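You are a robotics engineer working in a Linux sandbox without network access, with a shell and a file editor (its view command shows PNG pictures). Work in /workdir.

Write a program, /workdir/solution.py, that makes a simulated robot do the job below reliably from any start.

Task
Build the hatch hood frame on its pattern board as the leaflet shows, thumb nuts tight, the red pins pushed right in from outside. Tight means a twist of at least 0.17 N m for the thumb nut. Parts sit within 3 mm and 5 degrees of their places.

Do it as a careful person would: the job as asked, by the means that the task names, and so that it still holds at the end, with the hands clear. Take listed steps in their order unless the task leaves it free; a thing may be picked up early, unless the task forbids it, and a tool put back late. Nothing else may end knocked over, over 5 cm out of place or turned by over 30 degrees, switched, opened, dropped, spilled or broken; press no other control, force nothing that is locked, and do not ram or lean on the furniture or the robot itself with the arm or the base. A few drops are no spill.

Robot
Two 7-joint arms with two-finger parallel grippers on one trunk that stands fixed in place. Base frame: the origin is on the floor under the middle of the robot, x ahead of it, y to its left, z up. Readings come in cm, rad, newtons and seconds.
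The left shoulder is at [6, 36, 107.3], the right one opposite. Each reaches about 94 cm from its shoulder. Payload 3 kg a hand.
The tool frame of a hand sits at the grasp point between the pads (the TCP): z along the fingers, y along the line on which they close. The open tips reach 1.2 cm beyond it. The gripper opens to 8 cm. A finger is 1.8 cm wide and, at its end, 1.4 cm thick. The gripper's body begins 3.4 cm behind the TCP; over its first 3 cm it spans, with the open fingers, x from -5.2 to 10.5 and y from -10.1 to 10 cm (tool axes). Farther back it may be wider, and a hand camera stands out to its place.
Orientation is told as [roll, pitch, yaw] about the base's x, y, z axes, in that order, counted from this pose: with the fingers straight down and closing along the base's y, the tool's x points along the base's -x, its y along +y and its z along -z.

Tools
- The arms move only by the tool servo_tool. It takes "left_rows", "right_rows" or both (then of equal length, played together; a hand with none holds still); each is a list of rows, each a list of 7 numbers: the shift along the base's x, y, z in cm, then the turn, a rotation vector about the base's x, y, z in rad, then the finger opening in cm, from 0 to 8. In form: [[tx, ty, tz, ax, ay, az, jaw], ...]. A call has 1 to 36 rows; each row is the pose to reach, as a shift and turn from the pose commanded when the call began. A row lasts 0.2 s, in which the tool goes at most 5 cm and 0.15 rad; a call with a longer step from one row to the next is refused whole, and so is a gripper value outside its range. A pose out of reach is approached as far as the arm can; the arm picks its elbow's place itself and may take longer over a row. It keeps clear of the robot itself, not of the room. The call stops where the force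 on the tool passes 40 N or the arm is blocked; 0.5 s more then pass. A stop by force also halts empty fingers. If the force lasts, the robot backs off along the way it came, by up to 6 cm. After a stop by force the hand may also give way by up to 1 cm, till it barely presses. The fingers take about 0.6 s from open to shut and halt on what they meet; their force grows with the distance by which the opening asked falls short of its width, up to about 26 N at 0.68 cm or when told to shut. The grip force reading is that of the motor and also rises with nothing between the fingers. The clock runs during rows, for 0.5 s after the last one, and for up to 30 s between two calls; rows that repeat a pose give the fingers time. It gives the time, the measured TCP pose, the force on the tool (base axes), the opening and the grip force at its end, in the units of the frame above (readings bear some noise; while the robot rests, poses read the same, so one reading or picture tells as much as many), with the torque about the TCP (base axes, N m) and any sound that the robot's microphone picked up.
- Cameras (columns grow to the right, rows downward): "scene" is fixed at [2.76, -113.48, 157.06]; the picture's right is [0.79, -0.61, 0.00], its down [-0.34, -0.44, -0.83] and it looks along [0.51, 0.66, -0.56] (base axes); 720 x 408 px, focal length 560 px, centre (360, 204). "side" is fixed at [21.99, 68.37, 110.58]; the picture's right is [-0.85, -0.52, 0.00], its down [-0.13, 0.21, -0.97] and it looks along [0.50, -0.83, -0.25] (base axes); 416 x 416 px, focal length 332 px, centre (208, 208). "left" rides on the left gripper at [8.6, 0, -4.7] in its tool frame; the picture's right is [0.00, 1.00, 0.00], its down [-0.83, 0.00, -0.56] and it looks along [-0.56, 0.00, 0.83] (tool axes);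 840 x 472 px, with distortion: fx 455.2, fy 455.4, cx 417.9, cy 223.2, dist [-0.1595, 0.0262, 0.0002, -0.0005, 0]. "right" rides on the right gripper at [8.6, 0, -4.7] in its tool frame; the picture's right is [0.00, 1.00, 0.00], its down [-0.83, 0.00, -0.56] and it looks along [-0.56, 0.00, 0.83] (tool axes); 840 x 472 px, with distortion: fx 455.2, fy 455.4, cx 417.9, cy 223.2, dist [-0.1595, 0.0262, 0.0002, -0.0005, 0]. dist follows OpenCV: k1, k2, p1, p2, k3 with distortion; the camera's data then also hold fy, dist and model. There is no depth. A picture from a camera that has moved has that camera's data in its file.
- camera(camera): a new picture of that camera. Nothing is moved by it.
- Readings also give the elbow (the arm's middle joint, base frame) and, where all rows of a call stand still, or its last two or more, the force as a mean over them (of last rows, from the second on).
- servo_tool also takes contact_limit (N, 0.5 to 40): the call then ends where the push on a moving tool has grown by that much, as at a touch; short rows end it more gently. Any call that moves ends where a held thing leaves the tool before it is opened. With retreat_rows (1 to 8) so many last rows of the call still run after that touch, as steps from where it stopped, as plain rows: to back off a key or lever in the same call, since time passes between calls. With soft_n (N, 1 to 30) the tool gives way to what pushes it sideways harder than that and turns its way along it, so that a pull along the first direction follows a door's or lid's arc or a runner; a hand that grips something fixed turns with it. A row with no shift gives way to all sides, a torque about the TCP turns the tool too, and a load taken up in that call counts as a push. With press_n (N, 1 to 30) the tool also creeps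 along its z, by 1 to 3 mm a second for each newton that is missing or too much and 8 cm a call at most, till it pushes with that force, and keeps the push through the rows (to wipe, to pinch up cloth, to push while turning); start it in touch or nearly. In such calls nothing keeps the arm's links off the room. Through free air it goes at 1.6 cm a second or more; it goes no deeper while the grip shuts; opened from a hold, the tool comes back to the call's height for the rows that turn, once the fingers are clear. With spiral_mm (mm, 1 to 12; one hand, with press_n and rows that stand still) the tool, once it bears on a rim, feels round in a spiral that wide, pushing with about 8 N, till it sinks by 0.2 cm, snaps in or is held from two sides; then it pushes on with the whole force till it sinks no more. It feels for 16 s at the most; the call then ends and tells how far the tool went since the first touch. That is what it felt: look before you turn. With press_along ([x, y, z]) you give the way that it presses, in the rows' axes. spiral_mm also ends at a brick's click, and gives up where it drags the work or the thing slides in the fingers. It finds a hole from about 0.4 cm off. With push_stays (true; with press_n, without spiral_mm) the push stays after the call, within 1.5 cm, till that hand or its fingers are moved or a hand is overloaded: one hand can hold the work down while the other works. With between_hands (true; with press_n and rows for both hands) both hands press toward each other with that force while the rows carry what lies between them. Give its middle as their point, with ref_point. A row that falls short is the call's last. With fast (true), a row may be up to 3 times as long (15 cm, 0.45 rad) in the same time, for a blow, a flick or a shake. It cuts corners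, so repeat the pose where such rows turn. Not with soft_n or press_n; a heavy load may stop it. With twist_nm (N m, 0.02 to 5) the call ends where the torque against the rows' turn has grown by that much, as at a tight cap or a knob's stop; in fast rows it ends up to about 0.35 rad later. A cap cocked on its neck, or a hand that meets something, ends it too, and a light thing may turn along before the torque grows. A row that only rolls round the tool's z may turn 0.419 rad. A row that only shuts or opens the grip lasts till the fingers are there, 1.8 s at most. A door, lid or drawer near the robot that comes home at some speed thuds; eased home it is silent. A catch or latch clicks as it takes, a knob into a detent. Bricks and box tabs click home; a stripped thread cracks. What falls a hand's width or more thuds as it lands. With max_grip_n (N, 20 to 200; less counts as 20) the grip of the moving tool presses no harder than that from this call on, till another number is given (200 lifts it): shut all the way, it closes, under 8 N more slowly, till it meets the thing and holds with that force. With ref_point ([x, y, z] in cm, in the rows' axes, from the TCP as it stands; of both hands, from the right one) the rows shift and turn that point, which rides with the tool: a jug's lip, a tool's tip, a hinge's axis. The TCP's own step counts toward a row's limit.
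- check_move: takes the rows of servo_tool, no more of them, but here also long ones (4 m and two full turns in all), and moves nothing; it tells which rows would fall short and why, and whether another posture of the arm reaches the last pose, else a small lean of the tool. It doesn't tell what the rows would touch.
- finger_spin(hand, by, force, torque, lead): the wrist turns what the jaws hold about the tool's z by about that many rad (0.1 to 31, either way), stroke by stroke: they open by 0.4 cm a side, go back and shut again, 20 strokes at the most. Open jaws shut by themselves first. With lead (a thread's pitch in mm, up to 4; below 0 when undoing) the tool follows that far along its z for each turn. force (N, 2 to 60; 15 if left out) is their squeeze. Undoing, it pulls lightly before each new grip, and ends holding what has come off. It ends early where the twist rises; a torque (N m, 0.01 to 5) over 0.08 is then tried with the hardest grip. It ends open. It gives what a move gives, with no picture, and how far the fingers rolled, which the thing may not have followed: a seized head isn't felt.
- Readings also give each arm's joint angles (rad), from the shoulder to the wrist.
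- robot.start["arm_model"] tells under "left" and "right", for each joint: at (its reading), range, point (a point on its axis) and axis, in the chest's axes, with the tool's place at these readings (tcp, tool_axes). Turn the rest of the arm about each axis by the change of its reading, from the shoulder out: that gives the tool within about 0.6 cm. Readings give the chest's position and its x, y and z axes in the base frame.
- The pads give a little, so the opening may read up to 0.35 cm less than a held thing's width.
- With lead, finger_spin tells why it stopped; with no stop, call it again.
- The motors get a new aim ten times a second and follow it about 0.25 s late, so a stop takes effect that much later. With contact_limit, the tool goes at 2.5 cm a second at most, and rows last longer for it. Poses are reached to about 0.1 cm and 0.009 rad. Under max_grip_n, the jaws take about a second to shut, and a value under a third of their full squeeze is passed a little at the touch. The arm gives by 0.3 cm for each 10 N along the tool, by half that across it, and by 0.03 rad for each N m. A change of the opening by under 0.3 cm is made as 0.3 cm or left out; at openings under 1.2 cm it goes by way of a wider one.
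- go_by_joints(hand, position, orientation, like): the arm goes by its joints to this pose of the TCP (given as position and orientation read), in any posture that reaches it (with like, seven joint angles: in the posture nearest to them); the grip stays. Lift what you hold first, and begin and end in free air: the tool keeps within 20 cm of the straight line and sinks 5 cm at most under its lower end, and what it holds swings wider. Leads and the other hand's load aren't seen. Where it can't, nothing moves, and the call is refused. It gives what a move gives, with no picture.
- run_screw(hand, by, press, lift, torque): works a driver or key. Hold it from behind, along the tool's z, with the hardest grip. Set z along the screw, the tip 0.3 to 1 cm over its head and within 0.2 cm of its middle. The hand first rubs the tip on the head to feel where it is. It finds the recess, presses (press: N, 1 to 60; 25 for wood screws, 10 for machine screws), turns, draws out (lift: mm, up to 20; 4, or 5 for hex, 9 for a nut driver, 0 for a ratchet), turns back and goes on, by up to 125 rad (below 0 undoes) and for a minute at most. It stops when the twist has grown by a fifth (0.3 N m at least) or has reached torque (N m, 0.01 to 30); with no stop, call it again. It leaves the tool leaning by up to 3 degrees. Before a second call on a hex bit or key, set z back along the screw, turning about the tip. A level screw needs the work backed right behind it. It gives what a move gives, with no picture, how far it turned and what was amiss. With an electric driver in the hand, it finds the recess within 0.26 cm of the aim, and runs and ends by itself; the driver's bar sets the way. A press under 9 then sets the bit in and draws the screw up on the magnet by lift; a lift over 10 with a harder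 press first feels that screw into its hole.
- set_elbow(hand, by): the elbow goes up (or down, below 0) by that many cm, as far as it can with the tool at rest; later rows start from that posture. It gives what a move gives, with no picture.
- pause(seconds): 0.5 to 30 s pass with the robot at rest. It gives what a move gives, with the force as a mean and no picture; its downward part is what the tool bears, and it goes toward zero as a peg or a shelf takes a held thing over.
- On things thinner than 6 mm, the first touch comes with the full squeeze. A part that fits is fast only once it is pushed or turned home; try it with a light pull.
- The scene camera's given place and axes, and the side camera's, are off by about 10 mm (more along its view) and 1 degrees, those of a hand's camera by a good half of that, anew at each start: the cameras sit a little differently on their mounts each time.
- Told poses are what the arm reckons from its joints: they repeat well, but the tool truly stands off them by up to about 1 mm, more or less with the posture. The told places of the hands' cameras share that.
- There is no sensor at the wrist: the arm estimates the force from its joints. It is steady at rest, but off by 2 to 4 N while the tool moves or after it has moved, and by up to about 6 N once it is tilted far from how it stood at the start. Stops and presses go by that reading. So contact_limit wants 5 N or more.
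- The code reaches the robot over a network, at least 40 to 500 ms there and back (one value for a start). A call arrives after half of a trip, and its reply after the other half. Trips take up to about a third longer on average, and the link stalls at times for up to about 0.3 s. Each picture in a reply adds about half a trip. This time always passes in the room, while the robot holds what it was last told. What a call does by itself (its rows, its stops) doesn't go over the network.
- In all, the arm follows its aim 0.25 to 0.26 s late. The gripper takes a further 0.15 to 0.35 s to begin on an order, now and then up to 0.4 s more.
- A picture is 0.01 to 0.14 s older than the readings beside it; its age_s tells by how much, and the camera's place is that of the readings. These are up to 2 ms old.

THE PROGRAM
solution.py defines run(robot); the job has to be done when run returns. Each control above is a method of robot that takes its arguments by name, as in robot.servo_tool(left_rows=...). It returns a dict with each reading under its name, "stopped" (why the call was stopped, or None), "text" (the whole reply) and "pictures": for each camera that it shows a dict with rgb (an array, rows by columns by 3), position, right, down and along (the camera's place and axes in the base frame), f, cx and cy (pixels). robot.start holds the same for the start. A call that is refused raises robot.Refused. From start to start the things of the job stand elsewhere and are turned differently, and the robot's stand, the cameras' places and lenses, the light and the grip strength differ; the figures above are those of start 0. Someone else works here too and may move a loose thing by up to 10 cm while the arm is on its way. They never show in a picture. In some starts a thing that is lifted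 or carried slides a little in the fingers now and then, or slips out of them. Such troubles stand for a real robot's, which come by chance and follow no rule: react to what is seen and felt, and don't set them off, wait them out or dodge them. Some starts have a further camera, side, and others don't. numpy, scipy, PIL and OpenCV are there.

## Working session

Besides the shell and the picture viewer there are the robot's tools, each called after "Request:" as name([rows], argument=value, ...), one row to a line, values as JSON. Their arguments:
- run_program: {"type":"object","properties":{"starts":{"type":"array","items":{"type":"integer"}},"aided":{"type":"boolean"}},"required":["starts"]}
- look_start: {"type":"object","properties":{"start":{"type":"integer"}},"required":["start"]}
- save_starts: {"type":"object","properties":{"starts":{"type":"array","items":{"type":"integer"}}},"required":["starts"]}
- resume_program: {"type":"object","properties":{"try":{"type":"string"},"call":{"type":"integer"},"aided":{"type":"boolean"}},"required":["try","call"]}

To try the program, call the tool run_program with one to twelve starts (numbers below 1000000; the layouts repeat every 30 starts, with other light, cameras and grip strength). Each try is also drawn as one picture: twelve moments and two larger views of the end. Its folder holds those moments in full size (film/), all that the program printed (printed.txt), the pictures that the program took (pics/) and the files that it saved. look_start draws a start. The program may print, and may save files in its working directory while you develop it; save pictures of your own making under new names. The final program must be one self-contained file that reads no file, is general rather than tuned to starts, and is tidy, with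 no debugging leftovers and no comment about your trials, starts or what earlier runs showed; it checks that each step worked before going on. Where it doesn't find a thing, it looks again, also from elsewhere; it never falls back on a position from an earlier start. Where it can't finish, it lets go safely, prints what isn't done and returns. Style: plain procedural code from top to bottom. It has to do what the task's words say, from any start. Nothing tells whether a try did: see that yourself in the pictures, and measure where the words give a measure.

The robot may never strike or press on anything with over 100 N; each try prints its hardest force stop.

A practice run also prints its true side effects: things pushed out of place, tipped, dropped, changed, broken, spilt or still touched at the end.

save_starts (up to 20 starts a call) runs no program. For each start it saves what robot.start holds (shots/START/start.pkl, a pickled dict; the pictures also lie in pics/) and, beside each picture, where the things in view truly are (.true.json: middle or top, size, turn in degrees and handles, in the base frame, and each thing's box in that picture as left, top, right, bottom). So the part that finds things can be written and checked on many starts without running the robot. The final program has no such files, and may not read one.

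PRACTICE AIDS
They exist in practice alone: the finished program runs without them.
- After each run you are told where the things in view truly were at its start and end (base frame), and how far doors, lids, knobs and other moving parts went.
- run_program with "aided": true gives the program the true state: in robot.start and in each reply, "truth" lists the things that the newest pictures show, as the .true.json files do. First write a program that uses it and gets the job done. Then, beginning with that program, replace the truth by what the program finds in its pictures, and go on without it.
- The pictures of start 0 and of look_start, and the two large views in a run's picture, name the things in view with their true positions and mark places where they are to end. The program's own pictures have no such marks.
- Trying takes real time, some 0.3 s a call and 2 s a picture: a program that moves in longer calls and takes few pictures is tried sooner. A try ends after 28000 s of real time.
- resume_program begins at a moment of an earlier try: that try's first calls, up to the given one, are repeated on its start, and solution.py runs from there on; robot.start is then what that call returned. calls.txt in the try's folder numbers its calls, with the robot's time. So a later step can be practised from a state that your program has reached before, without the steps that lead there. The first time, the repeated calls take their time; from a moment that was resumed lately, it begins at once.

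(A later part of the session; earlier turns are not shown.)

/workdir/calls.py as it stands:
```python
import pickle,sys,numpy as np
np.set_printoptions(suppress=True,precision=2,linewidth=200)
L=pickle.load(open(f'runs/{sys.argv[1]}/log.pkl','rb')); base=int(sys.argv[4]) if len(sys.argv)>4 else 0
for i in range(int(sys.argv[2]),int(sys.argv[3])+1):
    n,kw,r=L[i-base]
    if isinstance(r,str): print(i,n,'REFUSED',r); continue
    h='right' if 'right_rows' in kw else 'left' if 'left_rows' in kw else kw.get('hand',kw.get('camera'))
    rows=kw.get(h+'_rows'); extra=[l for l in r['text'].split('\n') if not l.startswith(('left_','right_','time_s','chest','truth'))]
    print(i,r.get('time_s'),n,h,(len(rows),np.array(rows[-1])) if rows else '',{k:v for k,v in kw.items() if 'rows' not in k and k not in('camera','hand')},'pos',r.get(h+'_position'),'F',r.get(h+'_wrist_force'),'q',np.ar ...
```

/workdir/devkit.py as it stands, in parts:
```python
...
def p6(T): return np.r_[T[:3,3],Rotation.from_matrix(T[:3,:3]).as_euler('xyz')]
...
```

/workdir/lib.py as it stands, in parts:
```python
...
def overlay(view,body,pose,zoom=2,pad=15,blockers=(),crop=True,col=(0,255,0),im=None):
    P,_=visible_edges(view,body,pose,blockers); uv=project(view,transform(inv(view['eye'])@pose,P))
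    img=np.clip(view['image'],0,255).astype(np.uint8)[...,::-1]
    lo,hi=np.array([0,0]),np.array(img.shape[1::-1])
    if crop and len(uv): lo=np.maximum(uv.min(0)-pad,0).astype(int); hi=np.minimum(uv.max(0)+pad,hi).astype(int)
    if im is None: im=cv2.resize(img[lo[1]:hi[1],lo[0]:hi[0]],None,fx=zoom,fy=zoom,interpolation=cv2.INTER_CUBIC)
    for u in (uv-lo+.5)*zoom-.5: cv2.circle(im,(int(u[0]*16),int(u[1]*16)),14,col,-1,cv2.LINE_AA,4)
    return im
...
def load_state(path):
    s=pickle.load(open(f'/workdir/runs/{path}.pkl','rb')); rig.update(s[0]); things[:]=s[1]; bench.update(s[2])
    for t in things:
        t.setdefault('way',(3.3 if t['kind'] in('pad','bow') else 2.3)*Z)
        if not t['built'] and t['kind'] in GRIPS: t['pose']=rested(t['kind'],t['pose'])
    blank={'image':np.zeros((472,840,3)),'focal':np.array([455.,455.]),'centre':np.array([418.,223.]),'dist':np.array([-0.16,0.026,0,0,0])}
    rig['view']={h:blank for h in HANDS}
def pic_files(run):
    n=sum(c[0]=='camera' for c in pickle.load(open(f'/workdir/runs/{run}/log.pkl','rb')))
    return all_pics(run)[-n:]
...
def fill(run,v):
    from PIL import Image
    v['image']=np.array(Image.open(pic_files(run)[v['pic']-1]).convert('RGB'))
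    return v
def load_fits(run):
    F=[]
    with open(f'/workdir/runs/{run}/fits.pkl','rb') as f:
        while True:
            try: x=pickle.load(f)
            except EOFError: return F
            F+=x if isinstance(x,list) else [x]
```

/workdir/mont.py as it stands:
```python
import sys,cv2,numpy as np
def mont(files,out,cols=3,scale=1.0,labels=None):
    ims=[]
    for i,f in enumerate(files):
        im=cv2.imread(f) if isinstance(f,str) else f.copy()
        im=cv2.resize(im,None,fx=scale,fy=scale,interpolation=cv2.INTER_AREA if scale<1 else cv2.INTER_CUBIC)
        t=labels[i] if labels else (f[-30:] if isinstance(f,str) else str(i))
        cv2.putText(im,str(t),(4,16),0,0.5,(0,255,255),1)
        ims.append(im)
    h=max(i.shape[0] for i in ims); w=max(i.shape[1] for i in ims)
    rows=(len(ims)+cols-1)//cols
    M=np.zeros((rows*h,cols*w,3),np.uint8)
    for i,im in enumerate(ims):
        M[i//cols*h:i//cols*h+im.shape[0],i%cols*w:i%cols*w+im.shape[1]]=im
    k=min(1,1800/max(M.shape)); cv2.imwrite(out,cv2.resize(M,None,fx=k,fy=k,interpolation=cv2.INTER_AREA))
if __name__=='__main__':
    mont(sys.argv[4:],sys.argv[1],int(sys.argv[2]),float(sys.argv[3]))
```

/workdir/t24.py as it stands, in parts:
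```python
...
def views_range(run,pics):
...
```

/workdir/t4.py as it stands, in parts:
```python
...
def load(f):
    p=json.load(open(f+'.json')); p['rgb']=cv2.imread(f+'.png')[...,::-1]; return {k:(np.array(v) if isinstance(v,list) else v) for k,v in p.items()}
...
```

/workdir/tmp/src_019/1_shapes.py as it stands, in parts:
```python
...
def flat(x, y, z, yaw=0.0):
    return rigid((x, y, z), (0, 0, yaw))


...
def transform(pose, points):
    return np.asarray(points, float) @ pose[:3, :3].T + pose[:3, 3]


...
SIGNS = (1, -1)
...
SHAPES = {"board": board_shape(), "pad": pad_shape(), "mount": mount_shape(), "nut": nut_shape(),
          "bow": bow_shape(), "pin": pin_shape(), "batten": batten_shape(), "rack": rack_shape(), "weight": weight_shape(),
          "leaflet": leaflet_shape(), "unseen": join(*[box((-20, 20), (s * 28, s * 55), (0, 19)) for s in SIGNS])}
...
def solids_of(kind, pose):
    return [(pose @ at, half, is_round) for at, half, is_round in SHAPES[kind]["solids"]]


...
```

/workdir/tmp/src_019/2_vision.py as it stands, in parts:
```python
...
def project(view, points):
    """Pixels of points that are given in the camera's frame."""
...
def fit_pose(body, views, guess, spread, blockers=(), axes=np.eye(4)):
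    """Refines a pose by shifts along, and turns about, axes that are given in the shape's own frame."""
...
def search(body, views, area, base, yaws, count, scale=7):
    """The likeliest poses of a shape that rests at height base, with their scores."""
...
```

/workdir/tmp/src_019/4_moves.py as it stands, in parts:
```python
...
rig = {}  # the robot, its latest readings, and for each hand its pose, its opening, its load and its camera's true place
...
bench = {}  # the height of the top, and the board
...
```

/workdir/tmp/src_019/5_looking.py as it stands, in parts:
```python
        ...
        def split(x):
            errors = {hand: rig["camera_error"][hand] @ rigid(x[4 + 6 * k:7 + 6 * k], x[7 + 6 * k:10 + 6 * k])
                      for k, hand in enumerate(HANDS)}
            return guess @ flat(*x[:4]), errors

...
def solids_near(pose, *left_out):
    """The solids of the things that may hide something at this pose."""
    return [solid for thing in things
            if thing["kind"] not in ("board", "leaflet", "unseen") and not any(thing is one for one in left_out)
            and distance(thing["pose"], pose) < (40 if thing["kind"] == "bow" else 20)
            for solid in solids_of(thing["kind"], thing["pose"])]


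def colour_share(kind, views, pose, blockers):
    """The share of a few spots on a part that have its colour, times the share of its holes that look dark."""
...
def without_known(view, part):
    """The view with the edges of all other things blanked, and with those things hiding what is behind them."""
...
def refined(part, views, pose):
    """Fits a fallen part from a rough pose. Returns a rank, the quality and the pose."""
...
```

```bash
cd /workdir && export OMP_NUM_THREADS=1 OPENBLAS_NUM_THREADS=1 && python calls.py 020_start23 229 231 | cut -c1-330; python - <<'E'
import pickle,numpy as np
np.set_printoptions(suppress=True,precision=1,linewidth=200)
L=pickle.load(open('runs/020_start23/log.pkl','rb'))
print(np.array(L[230][1]['right_rows'])[:,:3].T)
E
awk '$1>=231 && $1<=241' runs/020_start23/notes.txt | grep cand | sort -k5 -n -r | head -12 | cut -c1-150; python - <<'E'
from lib import *
mont([cv2.imread(pic_files('020_start23')[p-1]) for p in (85,86,87,88)],'tmp/m.png',2,1.0,[85,86,87,88])
E
```

```text
229 505.1 servo_tool right (4, array([ 0. ,  0. ,  2.3, -0. ,  0. , -0. ,  0. ])) {} pos [59.01, -50.76, 78.27] F [1.9, -2.2, 0.9] q [-0.49  0.53  0.19  2.19 -0.24  0.44 -3.22] right joints allow a turn about the tool's z of: [6.109, -0.873]
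230 508.9 servo_tool right (15, array([ 5.6 , 26.9 ,  3.9 ,  0.  ,  0.  ,  0.01,  0.  ])) {} pos [64.7, -23.92, 82.19] F [2.7, -1.1, 0.6] q [-0.07  0.55  0.27  2.02 -0.25  0.6  -2.77] right joints allow a turn about the tool's z of: [5.585, -1.396] stopped in row 15 (right hand): the held thing left the tool; the commanded pose 
231 510.6 servo_tool right (3, array([0.  , 0.  , 0.  , 0.  , 0.  , 0.  , 3.08])) {} pos [64.73, -23.91, 82.21] F [1.1, -0.6, -1.0] q [-0.07  0.55  0.27  2.02 -0.25  0.6  -2.77] right joints allow a turn about the tool's z of: [5.585, -1.396]
[[ 0.4  0.8  1.2  1.6  2.   2.4  2.8  3.2  3.6  4.   4.4  4.8  5.2  5.6  5.6]
 [ 1.9  3.8  5.8  7.7  9.6 11.5 13.4 15.4 17.3 19.2 21.1 23.1 25.  26.9 26.9]
 [ 0.3  0.6  0.8  1.1  1.4  1.7  1.9  2.2  2.5  2.8  3.1  3.3  3.6  3.9  3.9]]
 237    522 p86   cand 0.604 601 792 1.0 True [ 69.871 -29.745  73.84   -0.003   0.003  -2.956]
 237    522 p86   cand 0.338 257 792 1.0 True [ 83.422 -22.616  77.417  -0.021  -0.404  -3.103]
 241    541 p88   cand 0.275 1266 1584 0.833 True [ 69.774 -29.741  73.945  -0.058  -0.22   -2.969]
 241    541 p88   cand 0.252 1088 1584 1.0 True [ 69.397 -29.886  78.776  -0.084   0.637  -2.993]
 241    541 p88   cand 0.248 942 1584 0.938 True [ 66.142 -30.489  81.324  -3.1     1.474   0.212]
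 241    541 p88   cand 0.247 877 1584 0.875 True [ 62.989 -31.213  80.977   1.843   1.536   2.038]
 241    541 p88   cand 0.192 1232 1584 0.938 True [ 59.83  -31.497  78.504   0.048   0.527   0.026]
 241    541 p88   cand 0.185 1086 1584 1.0 True [ 71.098 -30.862  78.736   0.043   0.614  -3.126]
 241    541 p88   cand 0.184 1127 1584 1.0 True [ 69.848 -30.886  77.79    0.034   0.508  -3.124]
 241    541 p88   cand 0.157 1019 1584 1.0 True [ 67.427 -30.904  75.663  -0.076  -0.635   0.043]
 241    541 p88   cand 0.154 1198 1584 0.938 True [ 64.872 -32.888  78.462   0.03    0.468   0.044]
 241    541 p88   cand 0.153 1167 1584 0.938 True [ 64.418 -32.917  78.213   0.034   0.537   0.051]
```

View /workdir/tmp/m.png

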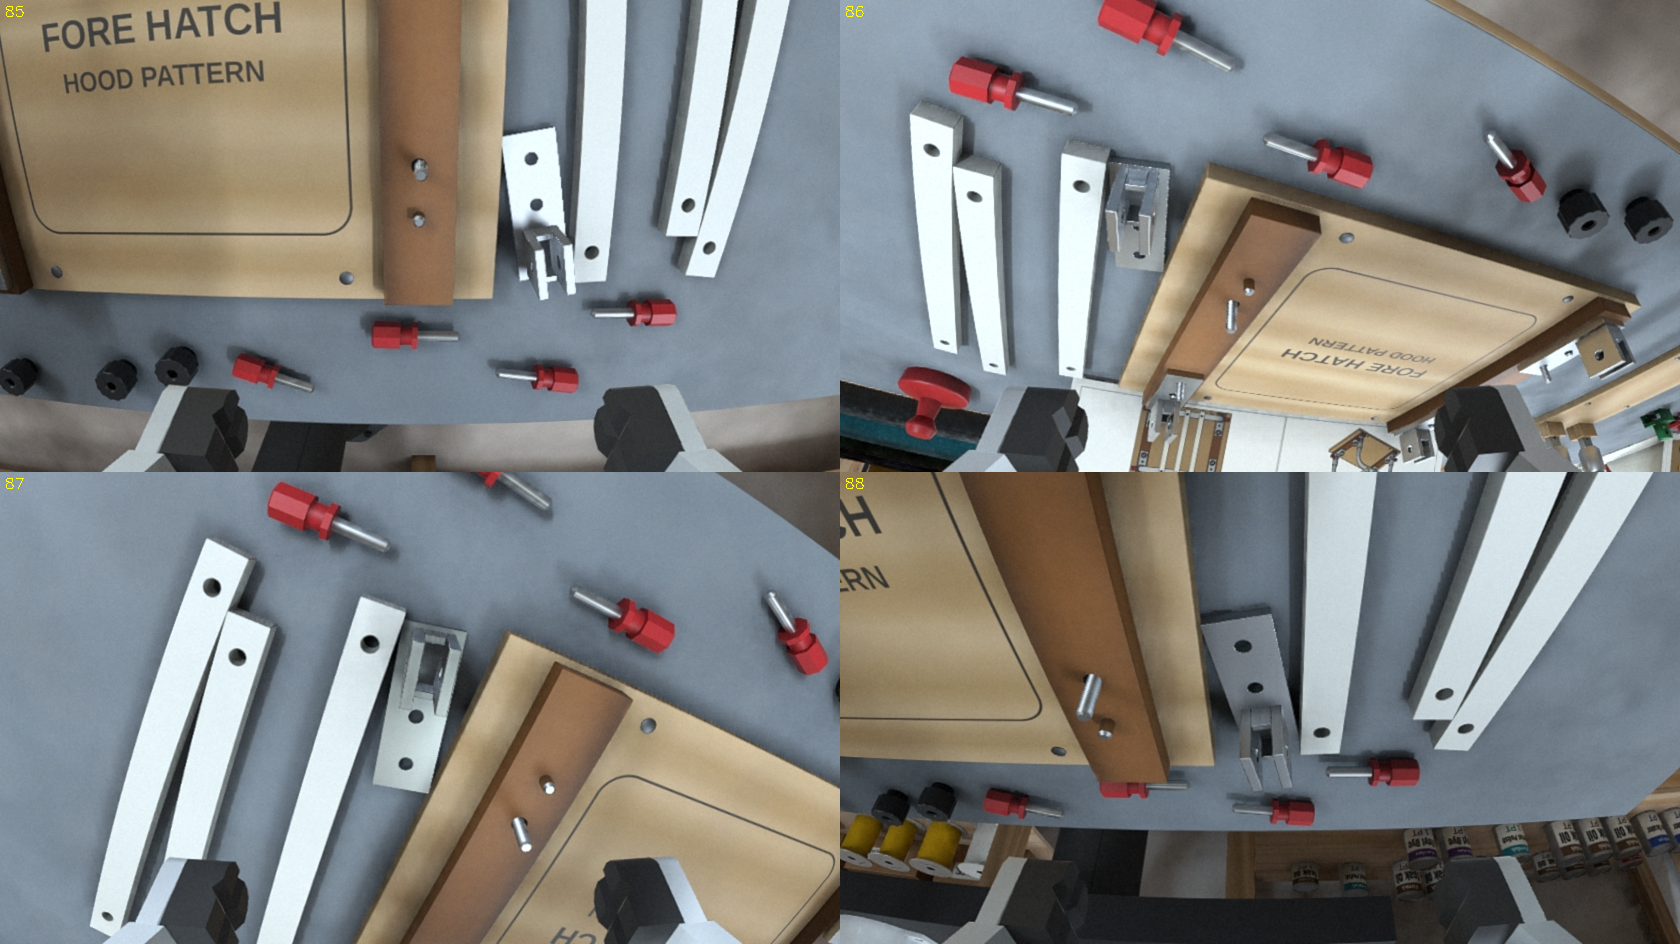

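```bash
cd /workdir && export OMP_NUM_THREADS=1 OPENBLAS_NUM_THREADS=1 && awk '$1==241' runs/020_start23/notes.txt | grep cand | head -8 | cut -c1-150; cat > t29.py <<'E'
from t24 import *
run='020_start23'; load_state(run+'/t508'); part=rig['held']['right']
V=views_range(run,[85,86,87,88]); pose=flat(69.871,-29.745,73.872,-2.956)
W=[without_known(v,part) for v in V]; ims=[]
for v,w in zip(V,W):
    p,q,n=fit_pose(SHAPES['mount'],[w],pose,[.2,.2,.05,0,0,.05],solids_near(pose,part)); print(q,n,p6(p),colour_share('mount',[w],pose,[]))
    ims.append(overlay(w,SHAPES['mount'],pose,3,30))
print(refined(part,W,pose)[:2])
mont(ims,'tmp/m.png',4)
E
python t29.py
```

```text
 241    541 p88   cand 0.0 1213 1584 1.0 False [ 69.886 -29.749  73.848   0.     -0.003  -2.957]
 241    541 p88   cand 0.083 1205 1584 0.571 True [ 62.232 -30.874  75.543   0.033   0.024   0.003]
 241    541 p88   cand 0.0 1213 1584 1.0 False [ 69.886 -29.749  73.848   0.     -0.003  -2.957]
 241    541 p88   cand 0.275 1266 1584 0.833 True [ 69.774 -29.741  73.945  -0.058  -0.22   -2.969]
 241    541 p88   cand 0.0 1213 1584 1.0 False [ 69.887 -29.749  73.848   0.     -0.003  -2.957]
 241    541 p88   cand 0.0 1145 1584 0.938 False [ 63.392 -31.1    76.985  -0.006   0.493  -0.061]
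 241    541 p88   cand 0.0 1211 1584 1.0 False [ 69.886 -29.749  73.847   0.     -0.004  -2.956]
 241    541 p88   cand 0.0 1266 1584 1.0 False [ 69.798 -29.479  77.103   0.029   0.511  -2.905]
0.6297467844359681 291 [ 69.882 -29.728  73.879   0.      0.     -2.954] 1.0
0.5912279991689419 310 [ 69.819 -29.767  73.877   0.      0.     -2.958] 1.0
0.6670098230863555 296 [ 69.894 -29.764  73.907   0.      0.     -2.959] 1.0
0.6141022658399934 318 [ 69.931 -29.743  73.891   0.      0.     -2.955] 1.0
  cand 0.0 1212 1584 1.0 False [ 69.886 -29.749  73.848   0.     -0.003  -2.957]
(np.float64(-6.266482266790516), np.float64(0.0))
```

```bash
cd /workdir && cat > t30.py <<'E'
import glob,re,numpy as np,collections,sys
np.set_printoptions(suppress=True,precision=2,linewidth=200)
N=collections.Counter()
for f in sorted(sum([glob.glob(f'runs/{r}*/notes.txt') for r in sys.argv[1:]],[])):
    held=False
    for l in open(f):
        w=l.split()
        if len(w)<5: continue
        if w[3]=='=====plan': kind=w[4]; use=w[8]; held=False
        if w[3]=='shut': held=True; t0=float(w[1]); N[kind]+=use!='drag'; first=True
        if w[3] in('seated','TROUBLE'): held=False
        if 'left the tool' in l: print(f[5:17],w[0],kind,use,'OUT after',float(w[1])-t0)
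        if held and w[3]=='measure' and use in('fit','watched'):
            v=np.array(re.search(r'\[(.*?)\]',l).group(1).split(),float)
            if np.abs(v[:3]).max()>0.4 or np.abs(v[3:]).max()>0.08 or float(w[5])<0.3: print(f[5:17],w[0],kind,use,'first' if first else 'later','q',w[5],v)
            first=False
print(N)
E
python t30.py 020 | grep -v "pin fit later"
```

```text
020_start17/ 150 mount watched later q 0.798 [-0.23 -0.01  1.36  0.    0.28 -0.  ]
020_start17/ 196 mount watched later q 0.161 [ 0.13 -0.19 -0.29  0.   -0.02  0.  ]
020_start17/ 202 mount watched later q 0.158 [ 0.13 -0.18 -0.3   0.   -0.02  0.  ]
020_start17/ 649 nut fit OUT after 2.0
020_start17/ 799 bow watched first q 0.562 [-0.37  0.14 -0.65  0.02  0.03  0.01]
020_start18/ 191 mount shift OUT after 1.0
020_start18/ 230 nut fit first q 0.269 [ 0.01  0.09 -0.02  0.   -0.    0.  ]
020_start18/ 234 nut fit later q 0.267 [-0.01  0.01 -0.03 -0.    0.    0.  ]
020_start18/ 470 nut fit OUT after 1.0
020_start20/ 67 pad fit OUT after 10.0
020_start20/ 133 pad fit later q 0.478 [-0.48 -0.04 -0.04  0.   -0.    0.  ]
020_start20/ 238 mount watched later q 0.27 [-0.01 -0.    0.07  0.    0.01  0.  ]
020_start20/ 315 nut fit later q 0.241 [-0.01  0.03 -0.04  0.    0.   -0.  ]
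020_start20/ 707 bow watched OUT after 2.0
020_start20/ 828 bow watched later q 0.599 [-0.83 -0.34  0.03 -0.    0.05 -0.01]
020_start20/ 880 bow watched later q 0.584 [ 0.3  -0.23 -0.51 -0.04 -0.03 -0.01]
020_start20/ 894 bow watched later q 0.581 [ 0.58 -0.06  0.45 -0.02 -0.04  0.01]
020_start20/ 914 bow watched later q 0.568 [ 0.47 -0.57  0.12 -0.04 -0.03 -0.  ]
020_start20/ 975 bow watched later q 0.585 [-1.01  0.25  0.24  0.01  0.07 -0.  ]
020_start20/ 998 bow watched later q 0.561 [-0.05 -0.65  0.03 -0.04 -0.   -0.01]
020_start21/ 126 mount watched later q 0.116 [-0.04 -0.02  0.11  0.    0.02  0.  ]
020_start21/ 210 nut fit later q 0.238 [-0.02  0.04 -0.07  0.    0.    0.  ]
020_start21/ 434 nut fit first q 0.294 [-0.09  0.02 -0.07  0.    0.    0.  ]
020_start21/ 685 pin shift OUT after 2.0
020_start23/ 165 mount watched later q 0.0 [ 0. -0.  0. -0.  0. -0.]
020_start23/ 195 mount fit first q 0.589 [-0.04  0.42 -0.02  0.   -0.   -0.01]
020_start23/ 230 mount fit OUT after 1.0
020_start25/ 134 mount watched later q 0.0 [ 0.  0.  0. -0.  0.  0.]
020_start26/ 443 nut fit first q 0.295 [ 0.01 -0.07 -0.06 -0.    0.    0.  ]
020_start26/ 445 nut fit later q 0.287 [ 0.04 -0.01 -0.05 -0.   -0.    0.  ]
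020_start26/ 447 nut fit later q 0.284 [-0.04  0.02  0.02  0.01  0.01  0.  ]
Counter({'mount': 56, 'pin': 52, 'nut': 37, 'bow': 28, 'pad': 22, 'batten': 22})
```

```bash
cd /workdir && awk '$1>=56 && $1<=175' runs/020_start20/notes.txt | grep -v -E "cand|stroke \[|!!|anchor|STATE" | cut -c1-170; python calls.py 020_start20 63 71 | cut -c1-250
```

```text
  56    151 p26 measure pad 0.79 120 [ 0.227 -0.124 -0.009  0.     0.     0.002] near 0.79 far 0.79 colour 1.00
  58    155 p26 feel False -0.027 [-3.1 -1.2 -0.3]
  59    157 p26 shut 3.54 35.6 [-3.1 -0.9 -0.3]
  63    164 p27 measure pad 0.662 86 [ 0.086  0.017  0.038  0.002  0.006 -0.002] near 0.66 far 0.64 colour 0.50
  66    167 p28 measure pad 0.658 86 [ 0.025  0.011 -0.051 -0.    -0.001  0.004] near 0.66 far 0.62 colour 0.50
  66    167 p28 align [-0.025 -0.011 -1.449] [ 0.     0.001 -0.004]
  69    169 p30 TROUBLE the pad has slipped
  69    169 p30 truth [75.7, -24.0, 76.2]/-90.0 [74.0, 18.0, 75.0]/-90.0
  70    171 p30 feel True 2.287 [-2.4 -0.6  1.9]
  71    173 p30 feel True 2.377 [-1.2 -0.5  0.1]
  82    217 p34 found pad 0.473 [ 74.952 -24.432  76.911   3.05   -0.003   0.008]
  82    217 p34 =====plan pad 0 -1 left right [-10.869   0.      0.262   0.      0.829  -0.   ] from [ 74.952 -24.432  77.041   3.05   -0.003   0.008] to [ 73.27  -11.104
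  87    254 p35 measure pad 0.602 66 [0.755 1.048 0.069 0.    0.    0.009] near 0.42 far 0.60 colour 0.50
  89    258 p35 feel True 1.889 [-0.9 -1.   1.6]
  90    259 p35 feel True 1.84 [-2. -2.  2.]
  91    260 p35 TROUBLE something is in the way to the pad
  91    260 p35 truth [75.8, -24.0, 76.2]/-90.0 [74.0, 18.0, 75.0]/-90.0
 101    312 p39 found pad 0.272 [ 76.042 -20.235  76.827   2.933  -0.002  -0.003]
 101    312 p39 =====plan pad 0 -1 left right [-11.017  -0.     -0.136   0.     -0.612   3.142] from [ 76.042 -20.235  77.031   2.933  -0.002  -0.003] to [ 73.264 -11.031
 104    347 p40 measure pad 0.196 95 [-0.079  0.592 -0.066 -0.001  0.001  0.001] near 0.20 far 0.21 colour 0.30
 104    347 p40 TROUBLE the pad is not where it was
 104    347 p40 truth [75.8, -24.0, 76.2]/-90.0 [74.0, 18.0, 75.0]/-90.0
 113    398 p44 found pad 0.236 [ 78.436 -24.177  75.098   0.007  -0.003  -0.001]
 113    398 p44 =====plan pad 0 -1 right fit [-0.119  0.     1.555  3.142  0.2    3.142] from [ 78.434 -24.182  75.103   0.      0.     -0.001] to [ 75.892 -24.157  75.10
 115    423 p45 measure pad 0.436 232 [ 0.219 -0.025 -0.011  0.     0.    -0.   ] near 0.44 far 0.44 colour 0.33
 117    426 p45 feel False -0.003 [-1.1  0.6  0.7]
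 118    428 p45 shut 3.54 35.8 [-1.   0.1  2.8]
 121    431 p46 measure pad 0.427 102 [-0.034 -0.004 -0.024 -0.001 -0.002 -0.004] near 0.43 far 0.43 colour 0.50
 123    433 p47 measure pad 0.434 103 [ 0.076  0.008 -0.025 -0.001 -0.003  0.005] near 0.43 far 0.43 colour 0.50
 123    433 p47 align [-0.076 -0.009 -1.475] [ 0.001  0.003 -0.005]
 125    435 p48 measure pad 0.391 108 [-0.004 -0.079 -0.033 -0.007 -0.004 -0.004] near 0.39 far 0.39 colour 0.50
 125    435 p48 align [0.004 0.079 0.033] [0.007 0.004 0.004]
 127    436 p49 measure pad 0.405 103 [-0.035  0.049  0.039  0.004  0.003 -0.004] near 0.41 far 0.41 colour 0.50
 127    436 p49 align [ 0.035 -0.049 -0.039] [-0.004 -0.003  0.004]
 129    438 p50 measure pad 0.401 103 [ 0.002  0.032 -0.038  0.003  0.002  0.005] near 0.40 far 0.41 colour 0.50
 129    438 p50 align [-0.002 -0.032  0.038] [-0.003 -0.002 -0.005]
 130    440 p50 feel True 3.132 [-0.6  0.   0.3]
 131    441 p50 feel True 3.142 [-0.9 -0.4  0.3]
 131    441 p50 pushed 2.992
 131    441 p50 not seated 2.992 [-0.002 -0.032 -3.462] [-0.003 -0.002 -0.005]
 133    442 p51 measure pad 0.478 100 [-0.476 -0.039 -0.037  0.003 -0.001  0.001] near 0.42 far 0.48 colour 0.50
 133    442 p51 align [0.474 0.011 0.075] [-0.006 -0.001 -0.006]
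 135    444 p52 measure pad 0.537 94 [-0.033  0.035  0.021  0.019  0.003 -0.003] near 0.54 far 0.50 colour 0.50
 135    444 p52 align [ 0.033 -0.035 -0.021] [-0.019 -0.003  0.003]
 137    446 p53 measure pad 0.539 99 [-0.018 -0.036  0.013  0.001 -0.002  0.006] near 0.54 far 0.50 colour 0.50
 137    446 p53 align [ 0.018  0.036 -0.013] [-0.001  0.002 -0.006]
 139    447 p54 measure pad 0.538 95 [-0.001  0.058 -0.022  0.002 -0.003 -0.003] near 0.54 far 0.54 colour 0.50
 139    447 p54 align [ 0.001 -0.058  0.022] [-0.002  0.003  0.003]
 140    449 p54 feel True 3.138 [-1.5  0.1  0.6]
 141    450 p54 feel True 3.128 [-1.4 -0.3  0.4]
 142    468 p54 spiral 2.898 ['chest position: [-0.02, 0.02, 107.31]', 'chest axes: [[1.0, 0.0, 0.0002], [0.0, 1.0, -0.0001], [-0.0002, 0.0001, 1.0]]']
 142    468 p54 pushed 2.898
 142    468 p54 not seated 2.898 [ 0.001 -0.058 -3.478] [-0.002  0.003  0.003]
 144    469 p55 measure pad 0.51 88 [-0.22  -0.18  -0.391 -0.002  0.     0.024] near 0.42 far 0.51 colour 0.50
 144    469 p55 align [ 0.136 -0.172  0.413] [ 0.001  0.002 -0.001]
 146    470 p56 measure pad 0.513 86 [-0.015  0.045  0.043  0.001 -0.002  0.001] near 0.51 far 0.51 colour 0.50
 146    470 p56 align [ 0.015 -0.045 -0.043] [-0.001  0.002 -0.001]
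 147    472 p56 feel True 3.055 [-0.7  0.8 -0.2]
 148    474 p56 feel True 3.055 [-0.8 -0.6 -0.6]
 149    491 p56 spiral 2.875 ['chest position: [-0.02, 0.02, 107.31]', 'chest axes: [[1.0, 0.0, 0.0002], [0.0, 1.0, -0.0001], [-0.0002, 0.0001, 1.0]]']
 149    491 p56 pushed 2.875
 149    491 p56 not seated 2.875 [ 0.015 -0.045 -3.543] [-0.001  0.002 -0.001]
 151    492 p57 measure pad 0.524 94 [ 0.162 -0.011 -0.381 -0.007 -0.002  0.009] near 0.52 far 0.49 colour 0.50
 151    492 p57 align [-0.153 -0.311  0.337] [ 0.008  0.003 -0.003]
 153    494 p58 measure pad 0.532 94 [0.035 0.016 0.042 0.001 0.004 0.003] near 0.53 far 0.50 colour 0.50
 153    494 p58 align [-0.035 -0.016 -0.042] [-0.001 -0.004 -0.003]
 154    496 p58 feel True 3.029 [-2.  -0.7  2.4]
 155    497 p58 feel True 3.029 [-1.2 -0.7 -0.4]
 156    514 p58 spiral 2.879 ['chest position: [-0.02, 0.01, 107.31]', 'chest axes: [[1.0, 0.0001, 0.0002], [-0.0001, 1.0, 0.0], [-0.0002, 0.0, 1.0]]']
 156    514 p58 pushed 2.879
 156    514 p58 not seated 2.879 [-0.035 -0.016 -3.542] [-0.001 -0.004 -0.003]
 158    516 p59 measure pad 0.474 96 [-0.006 -0.172 -0.395 -0.012 -0.007  0.008] near 0.47 far 0.47 colour 0.50
 158    516 p59 TROUBLE the pad did not go in
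 158    516 p59 truth [73.5, -23.8, 79.4]/-90.0 [74.0, 18.0, 75.0]/-90.0
 160    519 p59 feel True 2.954 [-1.7 -1.   1.4]
 161    520 p59 feel True 2.954 [-1.8 -0.7  0.2]
 172    545 p63 found pad 0.782 [ 76.3   -24.165  78.071  -0.002   0.001  -3.14 ]
 172    545 p63 =====plan pad 0 -1 right fit [ 0.119 -0.     1.555  3.142  0.2   -0.   ] from [ 76.299 -24.166  78.071   0.      0.     -3.14 ] to [ 75.892 -24.157  75.10
 174    549 p64 measure pad 0.669 225 [0.07  0.035 0.042 0.    0.    0.   ] near 0.67 far 0.67 colour 1.00
63 None camera right  {} pos None F None q [] 
64 165.9 servo_tool right (4, array([-0.09, -4.51, -0.03, -0.  , -0.01,  0.  ,  0.  ])) {} pos [78.08, -24.09, 81.74] F [-2.2, -1.4, -1.1] q [-0.09  0.81  0.25  1.7  -0.7   0.3  -2.46] right joints allow a turn about the tool's z of: [5.76, -1.396]
65 167.2 set_elbow right  {'by': 30} pos [78.1, -24.06, 81.74] F [-3.1, 0.7, -0.4] q [ 0.07  0.78  0.07  1.73 -0.42  0.25 -2.64] right hand out of reach, approached as far as the arm can: row 1
66 None camera right  {} pos None F None q [] 
67 168.8 servo_tool right (4, array([-0.02, -0.02, -1.45,  0.  ,  0.  , -0.  ,  0.  ])) {} pos [78.02, -24.08, 80.25] F [-1.7, -1.7, -0.5] q [ 0.08  0.81  0.07  1.72 -0.43  0.23 -2.63] right joints allow a turn about the tool's z of: [5.76, -1.396] s
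68 None camera right  {} pos None F None q [] 
69 None camera right  {} pos None F None q [] 
70 171.4 servo_tool right (6, array([ 0.  ,  0.  , -4.65,  0.  ,  0.  , -0.  ,  0.  ])) {'contact_limit': 8} pos [78.06, -24.07, 77.9] F [-2.4, -0.6, 1.9] q [ 0.09  0.87  0.05  1.69 -0.44  0.2  -2.62] right joints allow a turn about the tool's z of: 
71 172.6 servo_tool right (4, array([ 0.  ,  0.  , -2.29,  0.  ,  0.  , -0.  ,  0.  ])) {'contact_limit': 8} pos [78.07, -24.04, 77.99] F [-1.2, -0.5, 0.1] q [ 0.09  0.87  0.06  1.69 -0.45  0.2  -2.61] right joints allow a turn about the tool's z of:
```

```bash
cd /workdir && awk '$1>=726 && $1<=830 || $1>=1032 && $1<=1075' runs/020_start20/notes.txt | grep -v -E "cand|stroke \[|!!|STATE|pushed" | sed 's/near.*//' | cut -c1-190
```

```text
 726   1710 p132 feel True 0.347 [-0.2 -0.7 -1.8]
 727   1712 p132 feel False 0.337 [-0.9  0.2  4.1]
 731   1716 p133 measure bow 0.571 173 [-0.208 -0.068 -0.051  0.     0.     0.004] 
 731   1716 p133 =====plan bow 1 0 right watched [ 0.     2.75  15.    -2.742  0.     1.571] from [57.549  2.877 73.903  0.     0.    -3.136] to [ 86.9   -11.072  76.803   0.      0.     -3.
 735   1727 p134 measure bow 0.507 338 [-0.117  0.399  0.031  0.     0.     0.004] 
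 737   1731 p134 feel False -0.054 [-2.7  0.2  2. ]
 738   1733 p134 shut 2.16 35.8 [-2.6  0.4  1.5]
 745   1747 p136 anchor left 0.62 700 [ 0.003 -0.017 -0.044] [0.002 0.001 0.001]
 745   1747 p136 anchor left 0.638 700 [-0.003 -0.045 -0.047] [ 0.001 -0.001  0.001]
 745   1747 p136 measure bow 0.555 1033 [ 0.114 -0.088  0.019 -0.003 -0.016 -0.   ] 
 745   1747 p136 align [ 0.114 -0.087 -1.519] [-0.003 -0.016  0.001]
 747   1749 p137 anchor left 0.628 700 [ 0.003 -0.049 -0.049] [ 0.    -0.001  0.001]
 747   1749 p137 measure bow 0.568 579 [ 0.016 -0.144  0.077 -0.005 -0.004 -0.001] 
 747   1749 p137 align [ 0.016 -0.144 -0.077] [-0.005 -0.004  0.001]
 749   1750 p138 anchor left 0.623 700 [ 0.011 -0.051 -0.047] [ 0.001 -0.     0.001]
 749   1750 p138 measure bow 0.575 581 [ 0.004 -0.045 -0.038 -0.002  0.002  0.   ] 
 749   1750 p138 align [ 0.004 -0.045  0.038] [-0.002  0.002 -0.   ]
 750   1753 p138 feel False 0.151 [-1.5 -0.6  0.2]
 751   1753 p139 anchor left 0.62 700 [ 0.013 -0.065 -0.039] [ 0.    -0.001  0.001]
 751   1753 p139 measure bow 0.502 524 [ 0.035 -0.112  0.14  -0.008 -0.004  0.003] 
 751   1753 p139 seated [ 0.039 -0.157  0.01 ] [-0.009 -0.002 -0.003]
 757   1766 p141 anchor left 0.644 700 [ 0.011 -0.061 -0.05 ] [ 0.    -0.001  0.001]
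 757   1766 p141 anchor left 0.653 700 [-0.062  0.201 -0.171] [ 0.     0.002 -0.002]
 757   1766 p141 measure bow 0.593 1207 [-0.044  0.13   0.049  0.005  0.001 -0.003] 
 757   1766 p141 built bow True [-0.005 -0.027 -0.037] [-0.004 -0.001 -0.   ]
 757   1766 p141 truth [86.8, -11.0, 85.7]/-90.0 [74.0, 24.9, 83.6]/0.0
 757   1766 p141 =====plan bow -1 0 left watched [ 0.     0.    15.     3.142  0.     1.571] from [73.956 24.771 74.703  0.     0.     1.57 ] to [ 64.874 -11.151  76.803   0.      0.      0.
 759   1771 p142 measure bow 0.606 168 [ 0.092  0.044 -0.039  0.     0.     0.002] 
 761   1775 p142 feel False -0.043 [-1.9 -1.   1.4]
 762   1777 p142 shut 2.16 35.9 [-1.8 -1.1  1.7]
 770   1797 p144 anchor right 0.648 700 [ 0.012 -0.037 -0.032] [-0.003 -0.001 -0.001]
 770   1797 p144 anchor right 0.613 700 [ 0.007 -0.013 -0.078] [ 0.    -0.003 -0.   ]
 770   1797 p144 measure bow 0.577 1084 [ 0.183 -0.337 -0.187  0.013 -0.008 -0.001] 
 770   1797 p144 align [-0.184  0.336 -1.313] [-0.013  0.008  0.001]
 772   1799 p145 anchor right 0.621 700 [-0.003  0.005 -0.096] [ 0.001 -0.004 -0.001]
 772   1799 p145 measure bow 0.592 599 [ 0.019 -0.069  0.008 -0.004  0.004 -0.   ] 
 772   1799 p145 align [-0.02   0.069 -0.008] [ 0.004 -0.004  0.   ]
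 774   1801 p146 anchor right 0.618 700 [-0.015  0.019 -0.11 ] [ 0.001 -0.004 -0.001]
 774   1801 p146 measure bow 0.576 601 [ 0.002 -0.111 -0.034 -0.005 -0.002  0.   ] 
 774   1801 p146 align [-0.003  0.111  0.034] [ 0.005  0.002 -0.   ]
 776   1802 p147 anchor right 0.624 700 [-0.005  0.025 -0.114] [ 0.001 -0.003 -0.   ]
 776   1802 p147 measure bow 0.577 603 [ 0.008  0.012  0.018 -0.001 -0.004 -0.001] 
 776   1802 p147 align [-0.008 -0.012 -0.018] [0.001 0.004 0.001]
 777   1804 p147 feel True 2.801 [-0.8 -2.1 -1.3]
 778   1806 p147 feel True 2.771 [-0.6 -1.7 -0.8]
 778   1806 p147 not seated 2.621 [-0.008 -0.012 -3.318] [0.001 0.004 0.001]
 784   1820 p149 anchor right 0.647 700 [ 0.038 -0.01  -0.065] [-0.002 -0.001  0.   ]
 784   1820 p149 anchor right 0.62 700 [-0.019  0.024 -0.069] [ 0.001 -0.004 -0.001]
 784   1820 p149 measure bow 0.584 1103 [-0.036  0.171 -0.042  0.012  0.005  0.001] 
 784   1820 p149 align [ 0.028 -0.182  0.024] [-0.011 -0.001  0.   ]
 786   1822 p150 anchor right 0.619 700 [-0.022  0.043 -0.081] [ 0.001 -0.004 -0.001]
 786   1822 p150 measure bow 0.569 554 [ 0.035 -0.043 -0.022 -0.004 -0.003 -0.001] 
 786   1822 p150 align [-0.036  0.043  0.022] [0.004 0.003 0.001]
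 788   1824 p151 anchor right 0.619 700 [-0.033  0.053 -0.094] [ 0.001 -0.004 -0.001]
 788   1824 p151 measure bow 0.567 549 [ 0.045 -0.036  0.043 -0.004 -0.003 -0.001] 
 788   1824 p151 align [-0.045  0.036 -0.043] [0.004 0.003 0.001]
 790   1825 p152 anchor right 0.618 700 [-0.038  0.063 -0.098] [ 0.001 -0.004 -0.001]
 790   1825 p152 measure bow 0.57 549 [-0.066 -0.006 -0.005 -0.002  0.004 -0.001] 
 790   1825 p152 align [0.066 0.006 0.005] [ 0.002 -0.004  0.001]
 791   1827 p152 feel True 2.734 [-0.5 -1.7 -2.3]
 792   1828 p152 feel True 2.474 [-0.9 -2.1 -3.2]
 793   1830 p152 feel True 2.404 [-1.6 -2.4 -3.3]
 794   1847 p152 spiral 1.874 ['chest position: [-0.01, -0.01, 107.31]', 'chest axes: [[1.0, 0.0, 0.0001], [0.0, 1.0, 0.0002], [-0.0001, -0.0002, 1.0]]']
 794   1847 p152 not seated 1.874 [ 0.066  0.006 -3.295] [ 0.002 -0.004  0.001]
 800   1862 p154 anchor right 0.658 700 [ 0.029 -0.021 -0.06 ] [-0.002 -0.002 -0.   ]
 800   1862 p154 anchor right 0.63 700 [-0.04  -0.003 -0.088] [ 0.    -0.003 -0.001]
 800   1862 p154 measure bow 0.592 1191 [-0.376  0.329 -0.318 -0.001  0.041  0.006] 
 800   1862 p154 align [-0.042 -0.101  0.315] [-0.026 -0.061  0.003]
 802   1865 p155 anchor right 0.618 700 [-0.048  0.014 -0.1  ] [ 0.001 -0.003 -0.001]
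 802   1865 p155 measure bow 0.566 581 [-0.059 -0.106  0.014 -0.005  0.004  0.003] 
 802   1865 p155 align [ 0.059  0.107 -0.014] [ 0.005 -0.004 -0.003]
 804   1866 p156 anchor right 0.624 700 [-0.058  0.018 -0.106] [ 0.001 -0.004 -0.001]
 804   1866 p156 measure bow 0.548 582 [ 0.058  0.005  0.007 -0.003 -0.002 -0.002] 
 804   1866 p156 align [-0.058 -0.005 -0.007] [0.003 0.002 0.002]
 806   1868 p157 anchor right 0.612 700 [-0.063  0.026 -0.105] [ 0.001 -0.004 -0.001]
 806   1868 p157 measure bow 0.559 583 [ 0.013 -0.047 -0.024 -0.003 -0.001 -0.001] 
 806   1868 p157 align [-0.013  0.047  0.024] [0.003 0.001 0.001]
 807   1870 p157 feel True 2.223 [-1.3 -1.6 -0.3]
 808   1871 p157 feel True 2.233 [-0.1 -3.5 -2.5]
 809   1889 p157 spiral 1.613 ['chest position: [-0.01, -0.01, 107.31]', 'chest axes: [[1.0, 0.0, 0.0001], [0.0, 1.0, 0.0002], [-0.0001, -0.0002, 1.0]]']
 809   1889 p157 not seated 1.613 [-0.013  0.047 -3.276] [0.003 0.001 0.001]
 816   1899 p159 anchor right 0.612 700 [ 0.003  0.013 -0.08 ] [-0.002 -0.002 -0.001]
 816   1899 p159 anchor right 0.61 700 [ 0.04   0.01  -0.087] [-0.002 -0.002 -0.001]
 816   1899 p159 measure bow 0.544 1110 [ 0.037 -0.387  0.059 -0.02  -0.014  0.003] 
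 816   1899 p159 align [-0.018 -0.106 -0.025] [-0.02   0.012 -0.004]
 818   1901 p160 anchor right 0.613 700 [ 0.038  0.001 -0.081] [-0.002 -0.001 -0.001]
 818   1901 p160 measure bow 0.544 573 [ 0.021 -0.013  0.048  0.001  0.     0.003] 
 818   1901 p160 align [-0.021  0.013 -0.048] [-0.001 -0.    -0.003]
 819   1903 p160 feel True 2.258 [-0.5 -2.4 -2.4]
 820   1904 p160 feel True 2.218 [-1.5 -3.9 -1.8]
 821   1922 p160 spiral 1.868 ['chest position: [-0.01, 0.0, 107.31]', 'chest axes: [[1.0, 0.0, 0.0001], [0.0, 1.0, 0.0001], [-0.0001, -0.0001, 1.0]]']
 821   1922 p160 not seated 1.868 [-0.021  0.013 -3.348] [-0.001 -0.    -0.003]
 828   1930 p162 anchor right 0.658 700 [ 0.034 -0.037 -0.049] [-0.001 -0.002  0.   ]
 828   1930 p162 anchor right 0.65 700 [ 0.035  0.014 -0.038] [-0.002 -0.002  0.   ]
 828   1930 p162 measure bow 0.599 1086 [-0.833 -0.337  0.032 -0.001  0.049 -0.006] 
 828   1930 p162 TROUBLE the bow did not go in
 828   1930 p162 truth [86.8, -11.0, 85.7]/-90.0 [65.2, -11.2, 89.0]/-91.0
1033   2477 p225 measure bow 0.577 168 [-0.009  0.068 -0.029  0.     0.    -0.   ] 
1035   2481 p225 feel False 0.047 [ 0.3 -0.2  2.1]
1036   2482 p225 shut 2.16 35.8 [ 0.3 -0.2  2.2]
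1044   2502 p227 anchor right 0.665 700 [ 0.035 -0.008 -0.046] [-0.002 -0.002  0.001]
1044   2502 p227 anchor right 0.618 700 [-0.026 -0.017 -0.094] [ 0.    -0.003  0.   ]
1044   2502 p227 measure bow 0.589 1081 [-0.076  0.104  0.035  0.001 -0.003  0.004] 
1044   2502 p227 align [-0.076  0.104 -1.535] [ 0.001 -0.003 -0.004]
1046   2504 p228 anchor right 0.612 700 [-0.041  0.013 -0.111] [ 0.001 -0.003  0.   ]
1046   2504 p228 measure bow 0.587 598 [ 0.035  0.146  0.048  0.008 -0.002 -0.006] 
1046   2504 p228 align [ 0.034  0.147 -0.048] [ 0.008 -0.001  0.006]
1048   2506 p229 anchor right 0.618 700 [-0.043  0.02  -0.126] [ 0.001 -0.004 -0.   ]
1048   2506 p229 measure bow 0.592 598 [-0.041 -0.018 -0.026 -0.001 -0.     0.004] 
1048   2506 p229 align [-0.041 -0.018  0.026] [-0.001 -0.    -0.004]
1050   2507 p230 anchor right 0.613 700 [-0.044  0.025 -0.136] [ 0.001 -0.004 -0.   ]
1050   2507 p230 measure bow 0.577 597 [ 0.016  0.028 -0.037  0.001 -0.     0.004] 
1050   2507 p230 align [0.016 0.028 0.037] [ 0.001 -0.    -0.004]
1052   2509 p231 anchor right 0.611 700 [-0.052  0.034 -0.138] [ 0.001 -0.004 -0.   ]
1052   2509 p231 measure bow 0.582 595 [-0.084  0.01   0.07  -0.001  0.007 -0.004] 
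1052   2509 p231 align [-0.084  0.009 -0.07 ] [-0.001  0.007  0.004]
1054   2510 p232 anchor right 0.613 700 [-0.05   0.035 -0.144] [ 0.001 -0.004 -0.001]
1054   2510 p232 measure bow 0.585 595 [ 0.001 -0.072  0.012 -0.005 -0.002 -0.005] 
1054   2510 p232 align [ 0.002 -0.072 -0.012] [-0.005 -0.002  0.005]
1056   2512 p233 anchor right 0.618 700 [-0.059  0.039 -0.145] [ 0.001 -0.004 -0.001]
1056   2512 p233 measure bow 0.571 598 [ 0.028  0.083 -0.055  0.005 -0.003  0.007] 
1057   2514 p233 feel True 2.653 [ 1.6  1.8 -1.4]
1058   2516 p233 feel True 1.293 [ 0.7 -0.2 -1.1]
1059   2517 p233 feel True 1.283 [-0.1 -0.3 -1.3]
1059   2517 p233 not seated 1.133 [ 0.027  0.083 -3.245] [ 0.005 -0.003 -0.007]
1066   2534 p235 anchor right 0.652 700 [ 0.019 -0.027 -0.053] [-0.001 -0.001  0.001]
1066   2534 p235 anchor right 0.612 700 [ 0.011 -0.001 -0.07 ] [-0.    -0.003 -0.   ]
1066   2534 p235 measure bow 0.582 1109 [ 0.018  0.007 -0.108  0.002  0.003 -0.006] 
1066   2534 p235 align [0.046 0.091 0.163] [ 0.008 -0.    -0.001]
1068   2536 p236 anchor right 0.611 700 [-0.002  0.021 -0.091] [ 0.001 -0.003 -0.   ]
1068   2536 p236 measure bow 0.582 542 [-0.014 -0.01   0.03  -0.001  0.001  0.   ] 
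1068   2536 p236 align [-0.014 -0.01  -0.03 ] [-0.001  0.001 -0.   ]
1069   2539 p236 feel False 0.233 [-0.2  0.6  2.8]
1071   2540 p237 anchor right 0.621 700 [-0.004  0.025 -0.094] [ 0.001 -0.003 -0.   ]
1071   2540 p237 measure bow 0.564 502 [ 0.038  0.082  0.011  0.001 -0.003 -0.001] 
1071   2540 p237 seated [ 0.023  0.072 -0.094] [-0.    -0.002  0.   ]
```

```bash
cd /workdir && export OMP_NUM_THREADS=1 OPENBLAS_NUM_THREADS=1 && grep -E "built (mount|pad)|truth" runs/020_start20/notes.txt | sed -n '5,18p' | cut -c1-170; cat > t31.py <<'E'
from lib import *
import sys
run=sys.argv[1]; F=load_fits(run); load_state(run+'/'+sys.argv[2]); ims=[]
print('board',p6(bench['board']))
M=[t for t in things if t['kind']=='mount' and t['pose'][0,3]<76]
for f in F:
    if f['kind']=='bow' and f['call'] in map(int,sys.argv[3:]) and f['spread'][0]<0.3:
        for v in f['views']:
            v=fill(run,dict(v))
            for m in M:
                bl=solids_of('bow',f['result'][0])+solids_near(m['pose'],m,*[t for t in things if t['kind']=='bow' and not t['built']])
                p,q,n=fit_pose(SHAPES['mount'],[v],m['pose'],[.1,.1,.05,0,0,.02],bl)
                c=transform(m['pose'],(5.2,0,3.2)); d=transform(p,(5.2,0,3.2))-c
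                print(f['call'],v['pic'],'fork',c,'seen off',d,'q %.2f'%q,n,'foot',min((transform(f['result'][0],(0,s*13,0)) for s in SIGNS),key=lambda x:norm(x-c)))
                u=project(v,transform(inv(v['eye']),c)).astype(int)
                im=cv2.resize(v['image'][...,::-1],None,fx=4,fy=4,interpolation=cv2.INTER_CUBIC).copy()
                raw=im.copy()
                overlay(v,SHAPES['mount'],m['pose'],4,blockers=bl,crop=False,im=im); overlay(v,SHAPES['bow'],f['result'][0],4,crop=False,col=(0,0,255),im=im)
                x,y=np.clip(u*4-(190,230),0,None); ims+= [im[y:y+400,x:x+380]]
mont(ims,'tmp/m.png',4)
E
python t31.py 020_start20 s11 770 776 784
```

```text
 190    569 p69 built pad True [ 0.097 -0.021 -0.03 ] [ 0.003  0.002 -0.   ]
 190    569 p69 truth [75.7, -24.0, 76.2]/-90.0 [74.0, 18.0, 75.0]/-90.0
 217    620 p77 built pad True [0.148 0.031 0.026] [ 0.004 -0.003  0.004]
 217    620 p77 truth [75.7, -24.0, 76.2]/-90.0 [75.7, 1.9, 76.2]/-90.0
 241    672 p83 built mount True [-0.11  -0.126  0.107] [-0.007  0.008 -0.003]
 241    672 p83 truth [68.8, -49.1, 75.6]/-98.0 [71.6, -55.3, 75.6]/-71.0 [85.9, -49.0, 75.6]/-58.0 [84.3, 2.0, 78.0]/-90.0
 261    708 p89 built mount True [-0.079 -0.025 -0.021] [0.001 0.005 0.003]
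 261    708 p89 truth [68.8, -49.1, 75.6]/-98.0 [84.4, -24.0, 78.0]/-90.0 [85.9, -49.0, 75.6]/-58.0 [84.3, 2.0, 78.0]/-90.0
 278    736 p94 built mount True [-0.042  0.026 -0.046] [-0.004 -0.001  0.   ]
 278    736 p94 truth [67.2, 1.9, 78.0]/90.0 [84.4, -24.0, 78.0]/-90.0 [85.9, -49.0, 75.6]/-58.0 [84.3, 2.0, 78.0]/-90.0
 295    766 p100 built mount True [-0.095 -0.047 -0.041] [-0.006 -0.001  0.004]
 295    766 p100 truth [67.2, 1.9, 78.0]/90.0 [84.3, -24.0, 78.0]/-90.0 [67.2, -23.9, 78.0]/90.0 [84.3, 2.0, 78.0]/-90.0
 454   1090 p107 truth [56.9, 15.5, 75.0]/-42.0
 536   1262 p113 truth [56.9, 15.5, 75.0]/-42.0
board [ 75.867 -11.157  75.103   0.      0.      0.002]
770 143 fork [ 64.938 -24.099  79.503] seen off [-0.068 -0.003 -0.006] q 0.58 324 foot [ 65.116 -24.486  81.249]
770 143 fork [64.81   1.797 79.503] seen off [-0.025 -0.024 -0.014] q 0.58 304 foot [65.001  1.511 81.582]
770 144 fork [ 64.938 -24.099  79.503] seen off [-0.086 -0.03   0.027] q 0.62 320 foot [ 65.116 -24.486  81.249]
770 144 fork [64.81   1.797 79.503] seen off [-0.05  -0.043 -0.011] q 0.55 300 foot [65.001  1.511 81.582]
776 147 fork [ 64.938 -24.099  79.503] seen off [-0.087 -0.035  0.031] q 0.63 298 foot [ 64.932 -24.139  80.131]
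776 147 fork [64.81   1.797 79.503] seen off [-0.043 -0.038 -0.011] q 0.54 300 foot [64.832  1.861 80.111]
784 148 fork [ 64.938 -24.099  79.503] seen off [-0.067  0.003 -0.01 ] q 0.56 303 foot [ 64.907 -23.967  79.939]
784 148 fork [64.81   1.797 79.503] seen off [-0.025 -0.016 -0.01 ] q 0.59 304 foot [64.785  2.031 80.219]
784 149 fork [ 64.938 -24.099  79.503] seen off [-0.074 -0.03   0.031] q 0.65 295 foot [ 64.907 -23.967  79.939]
784 149 fork [64.81   1.797 79.503] seen off [-0.033 -0.026 -0.009] q 0.54 300 foot [64.785  2.031 80.219]
```

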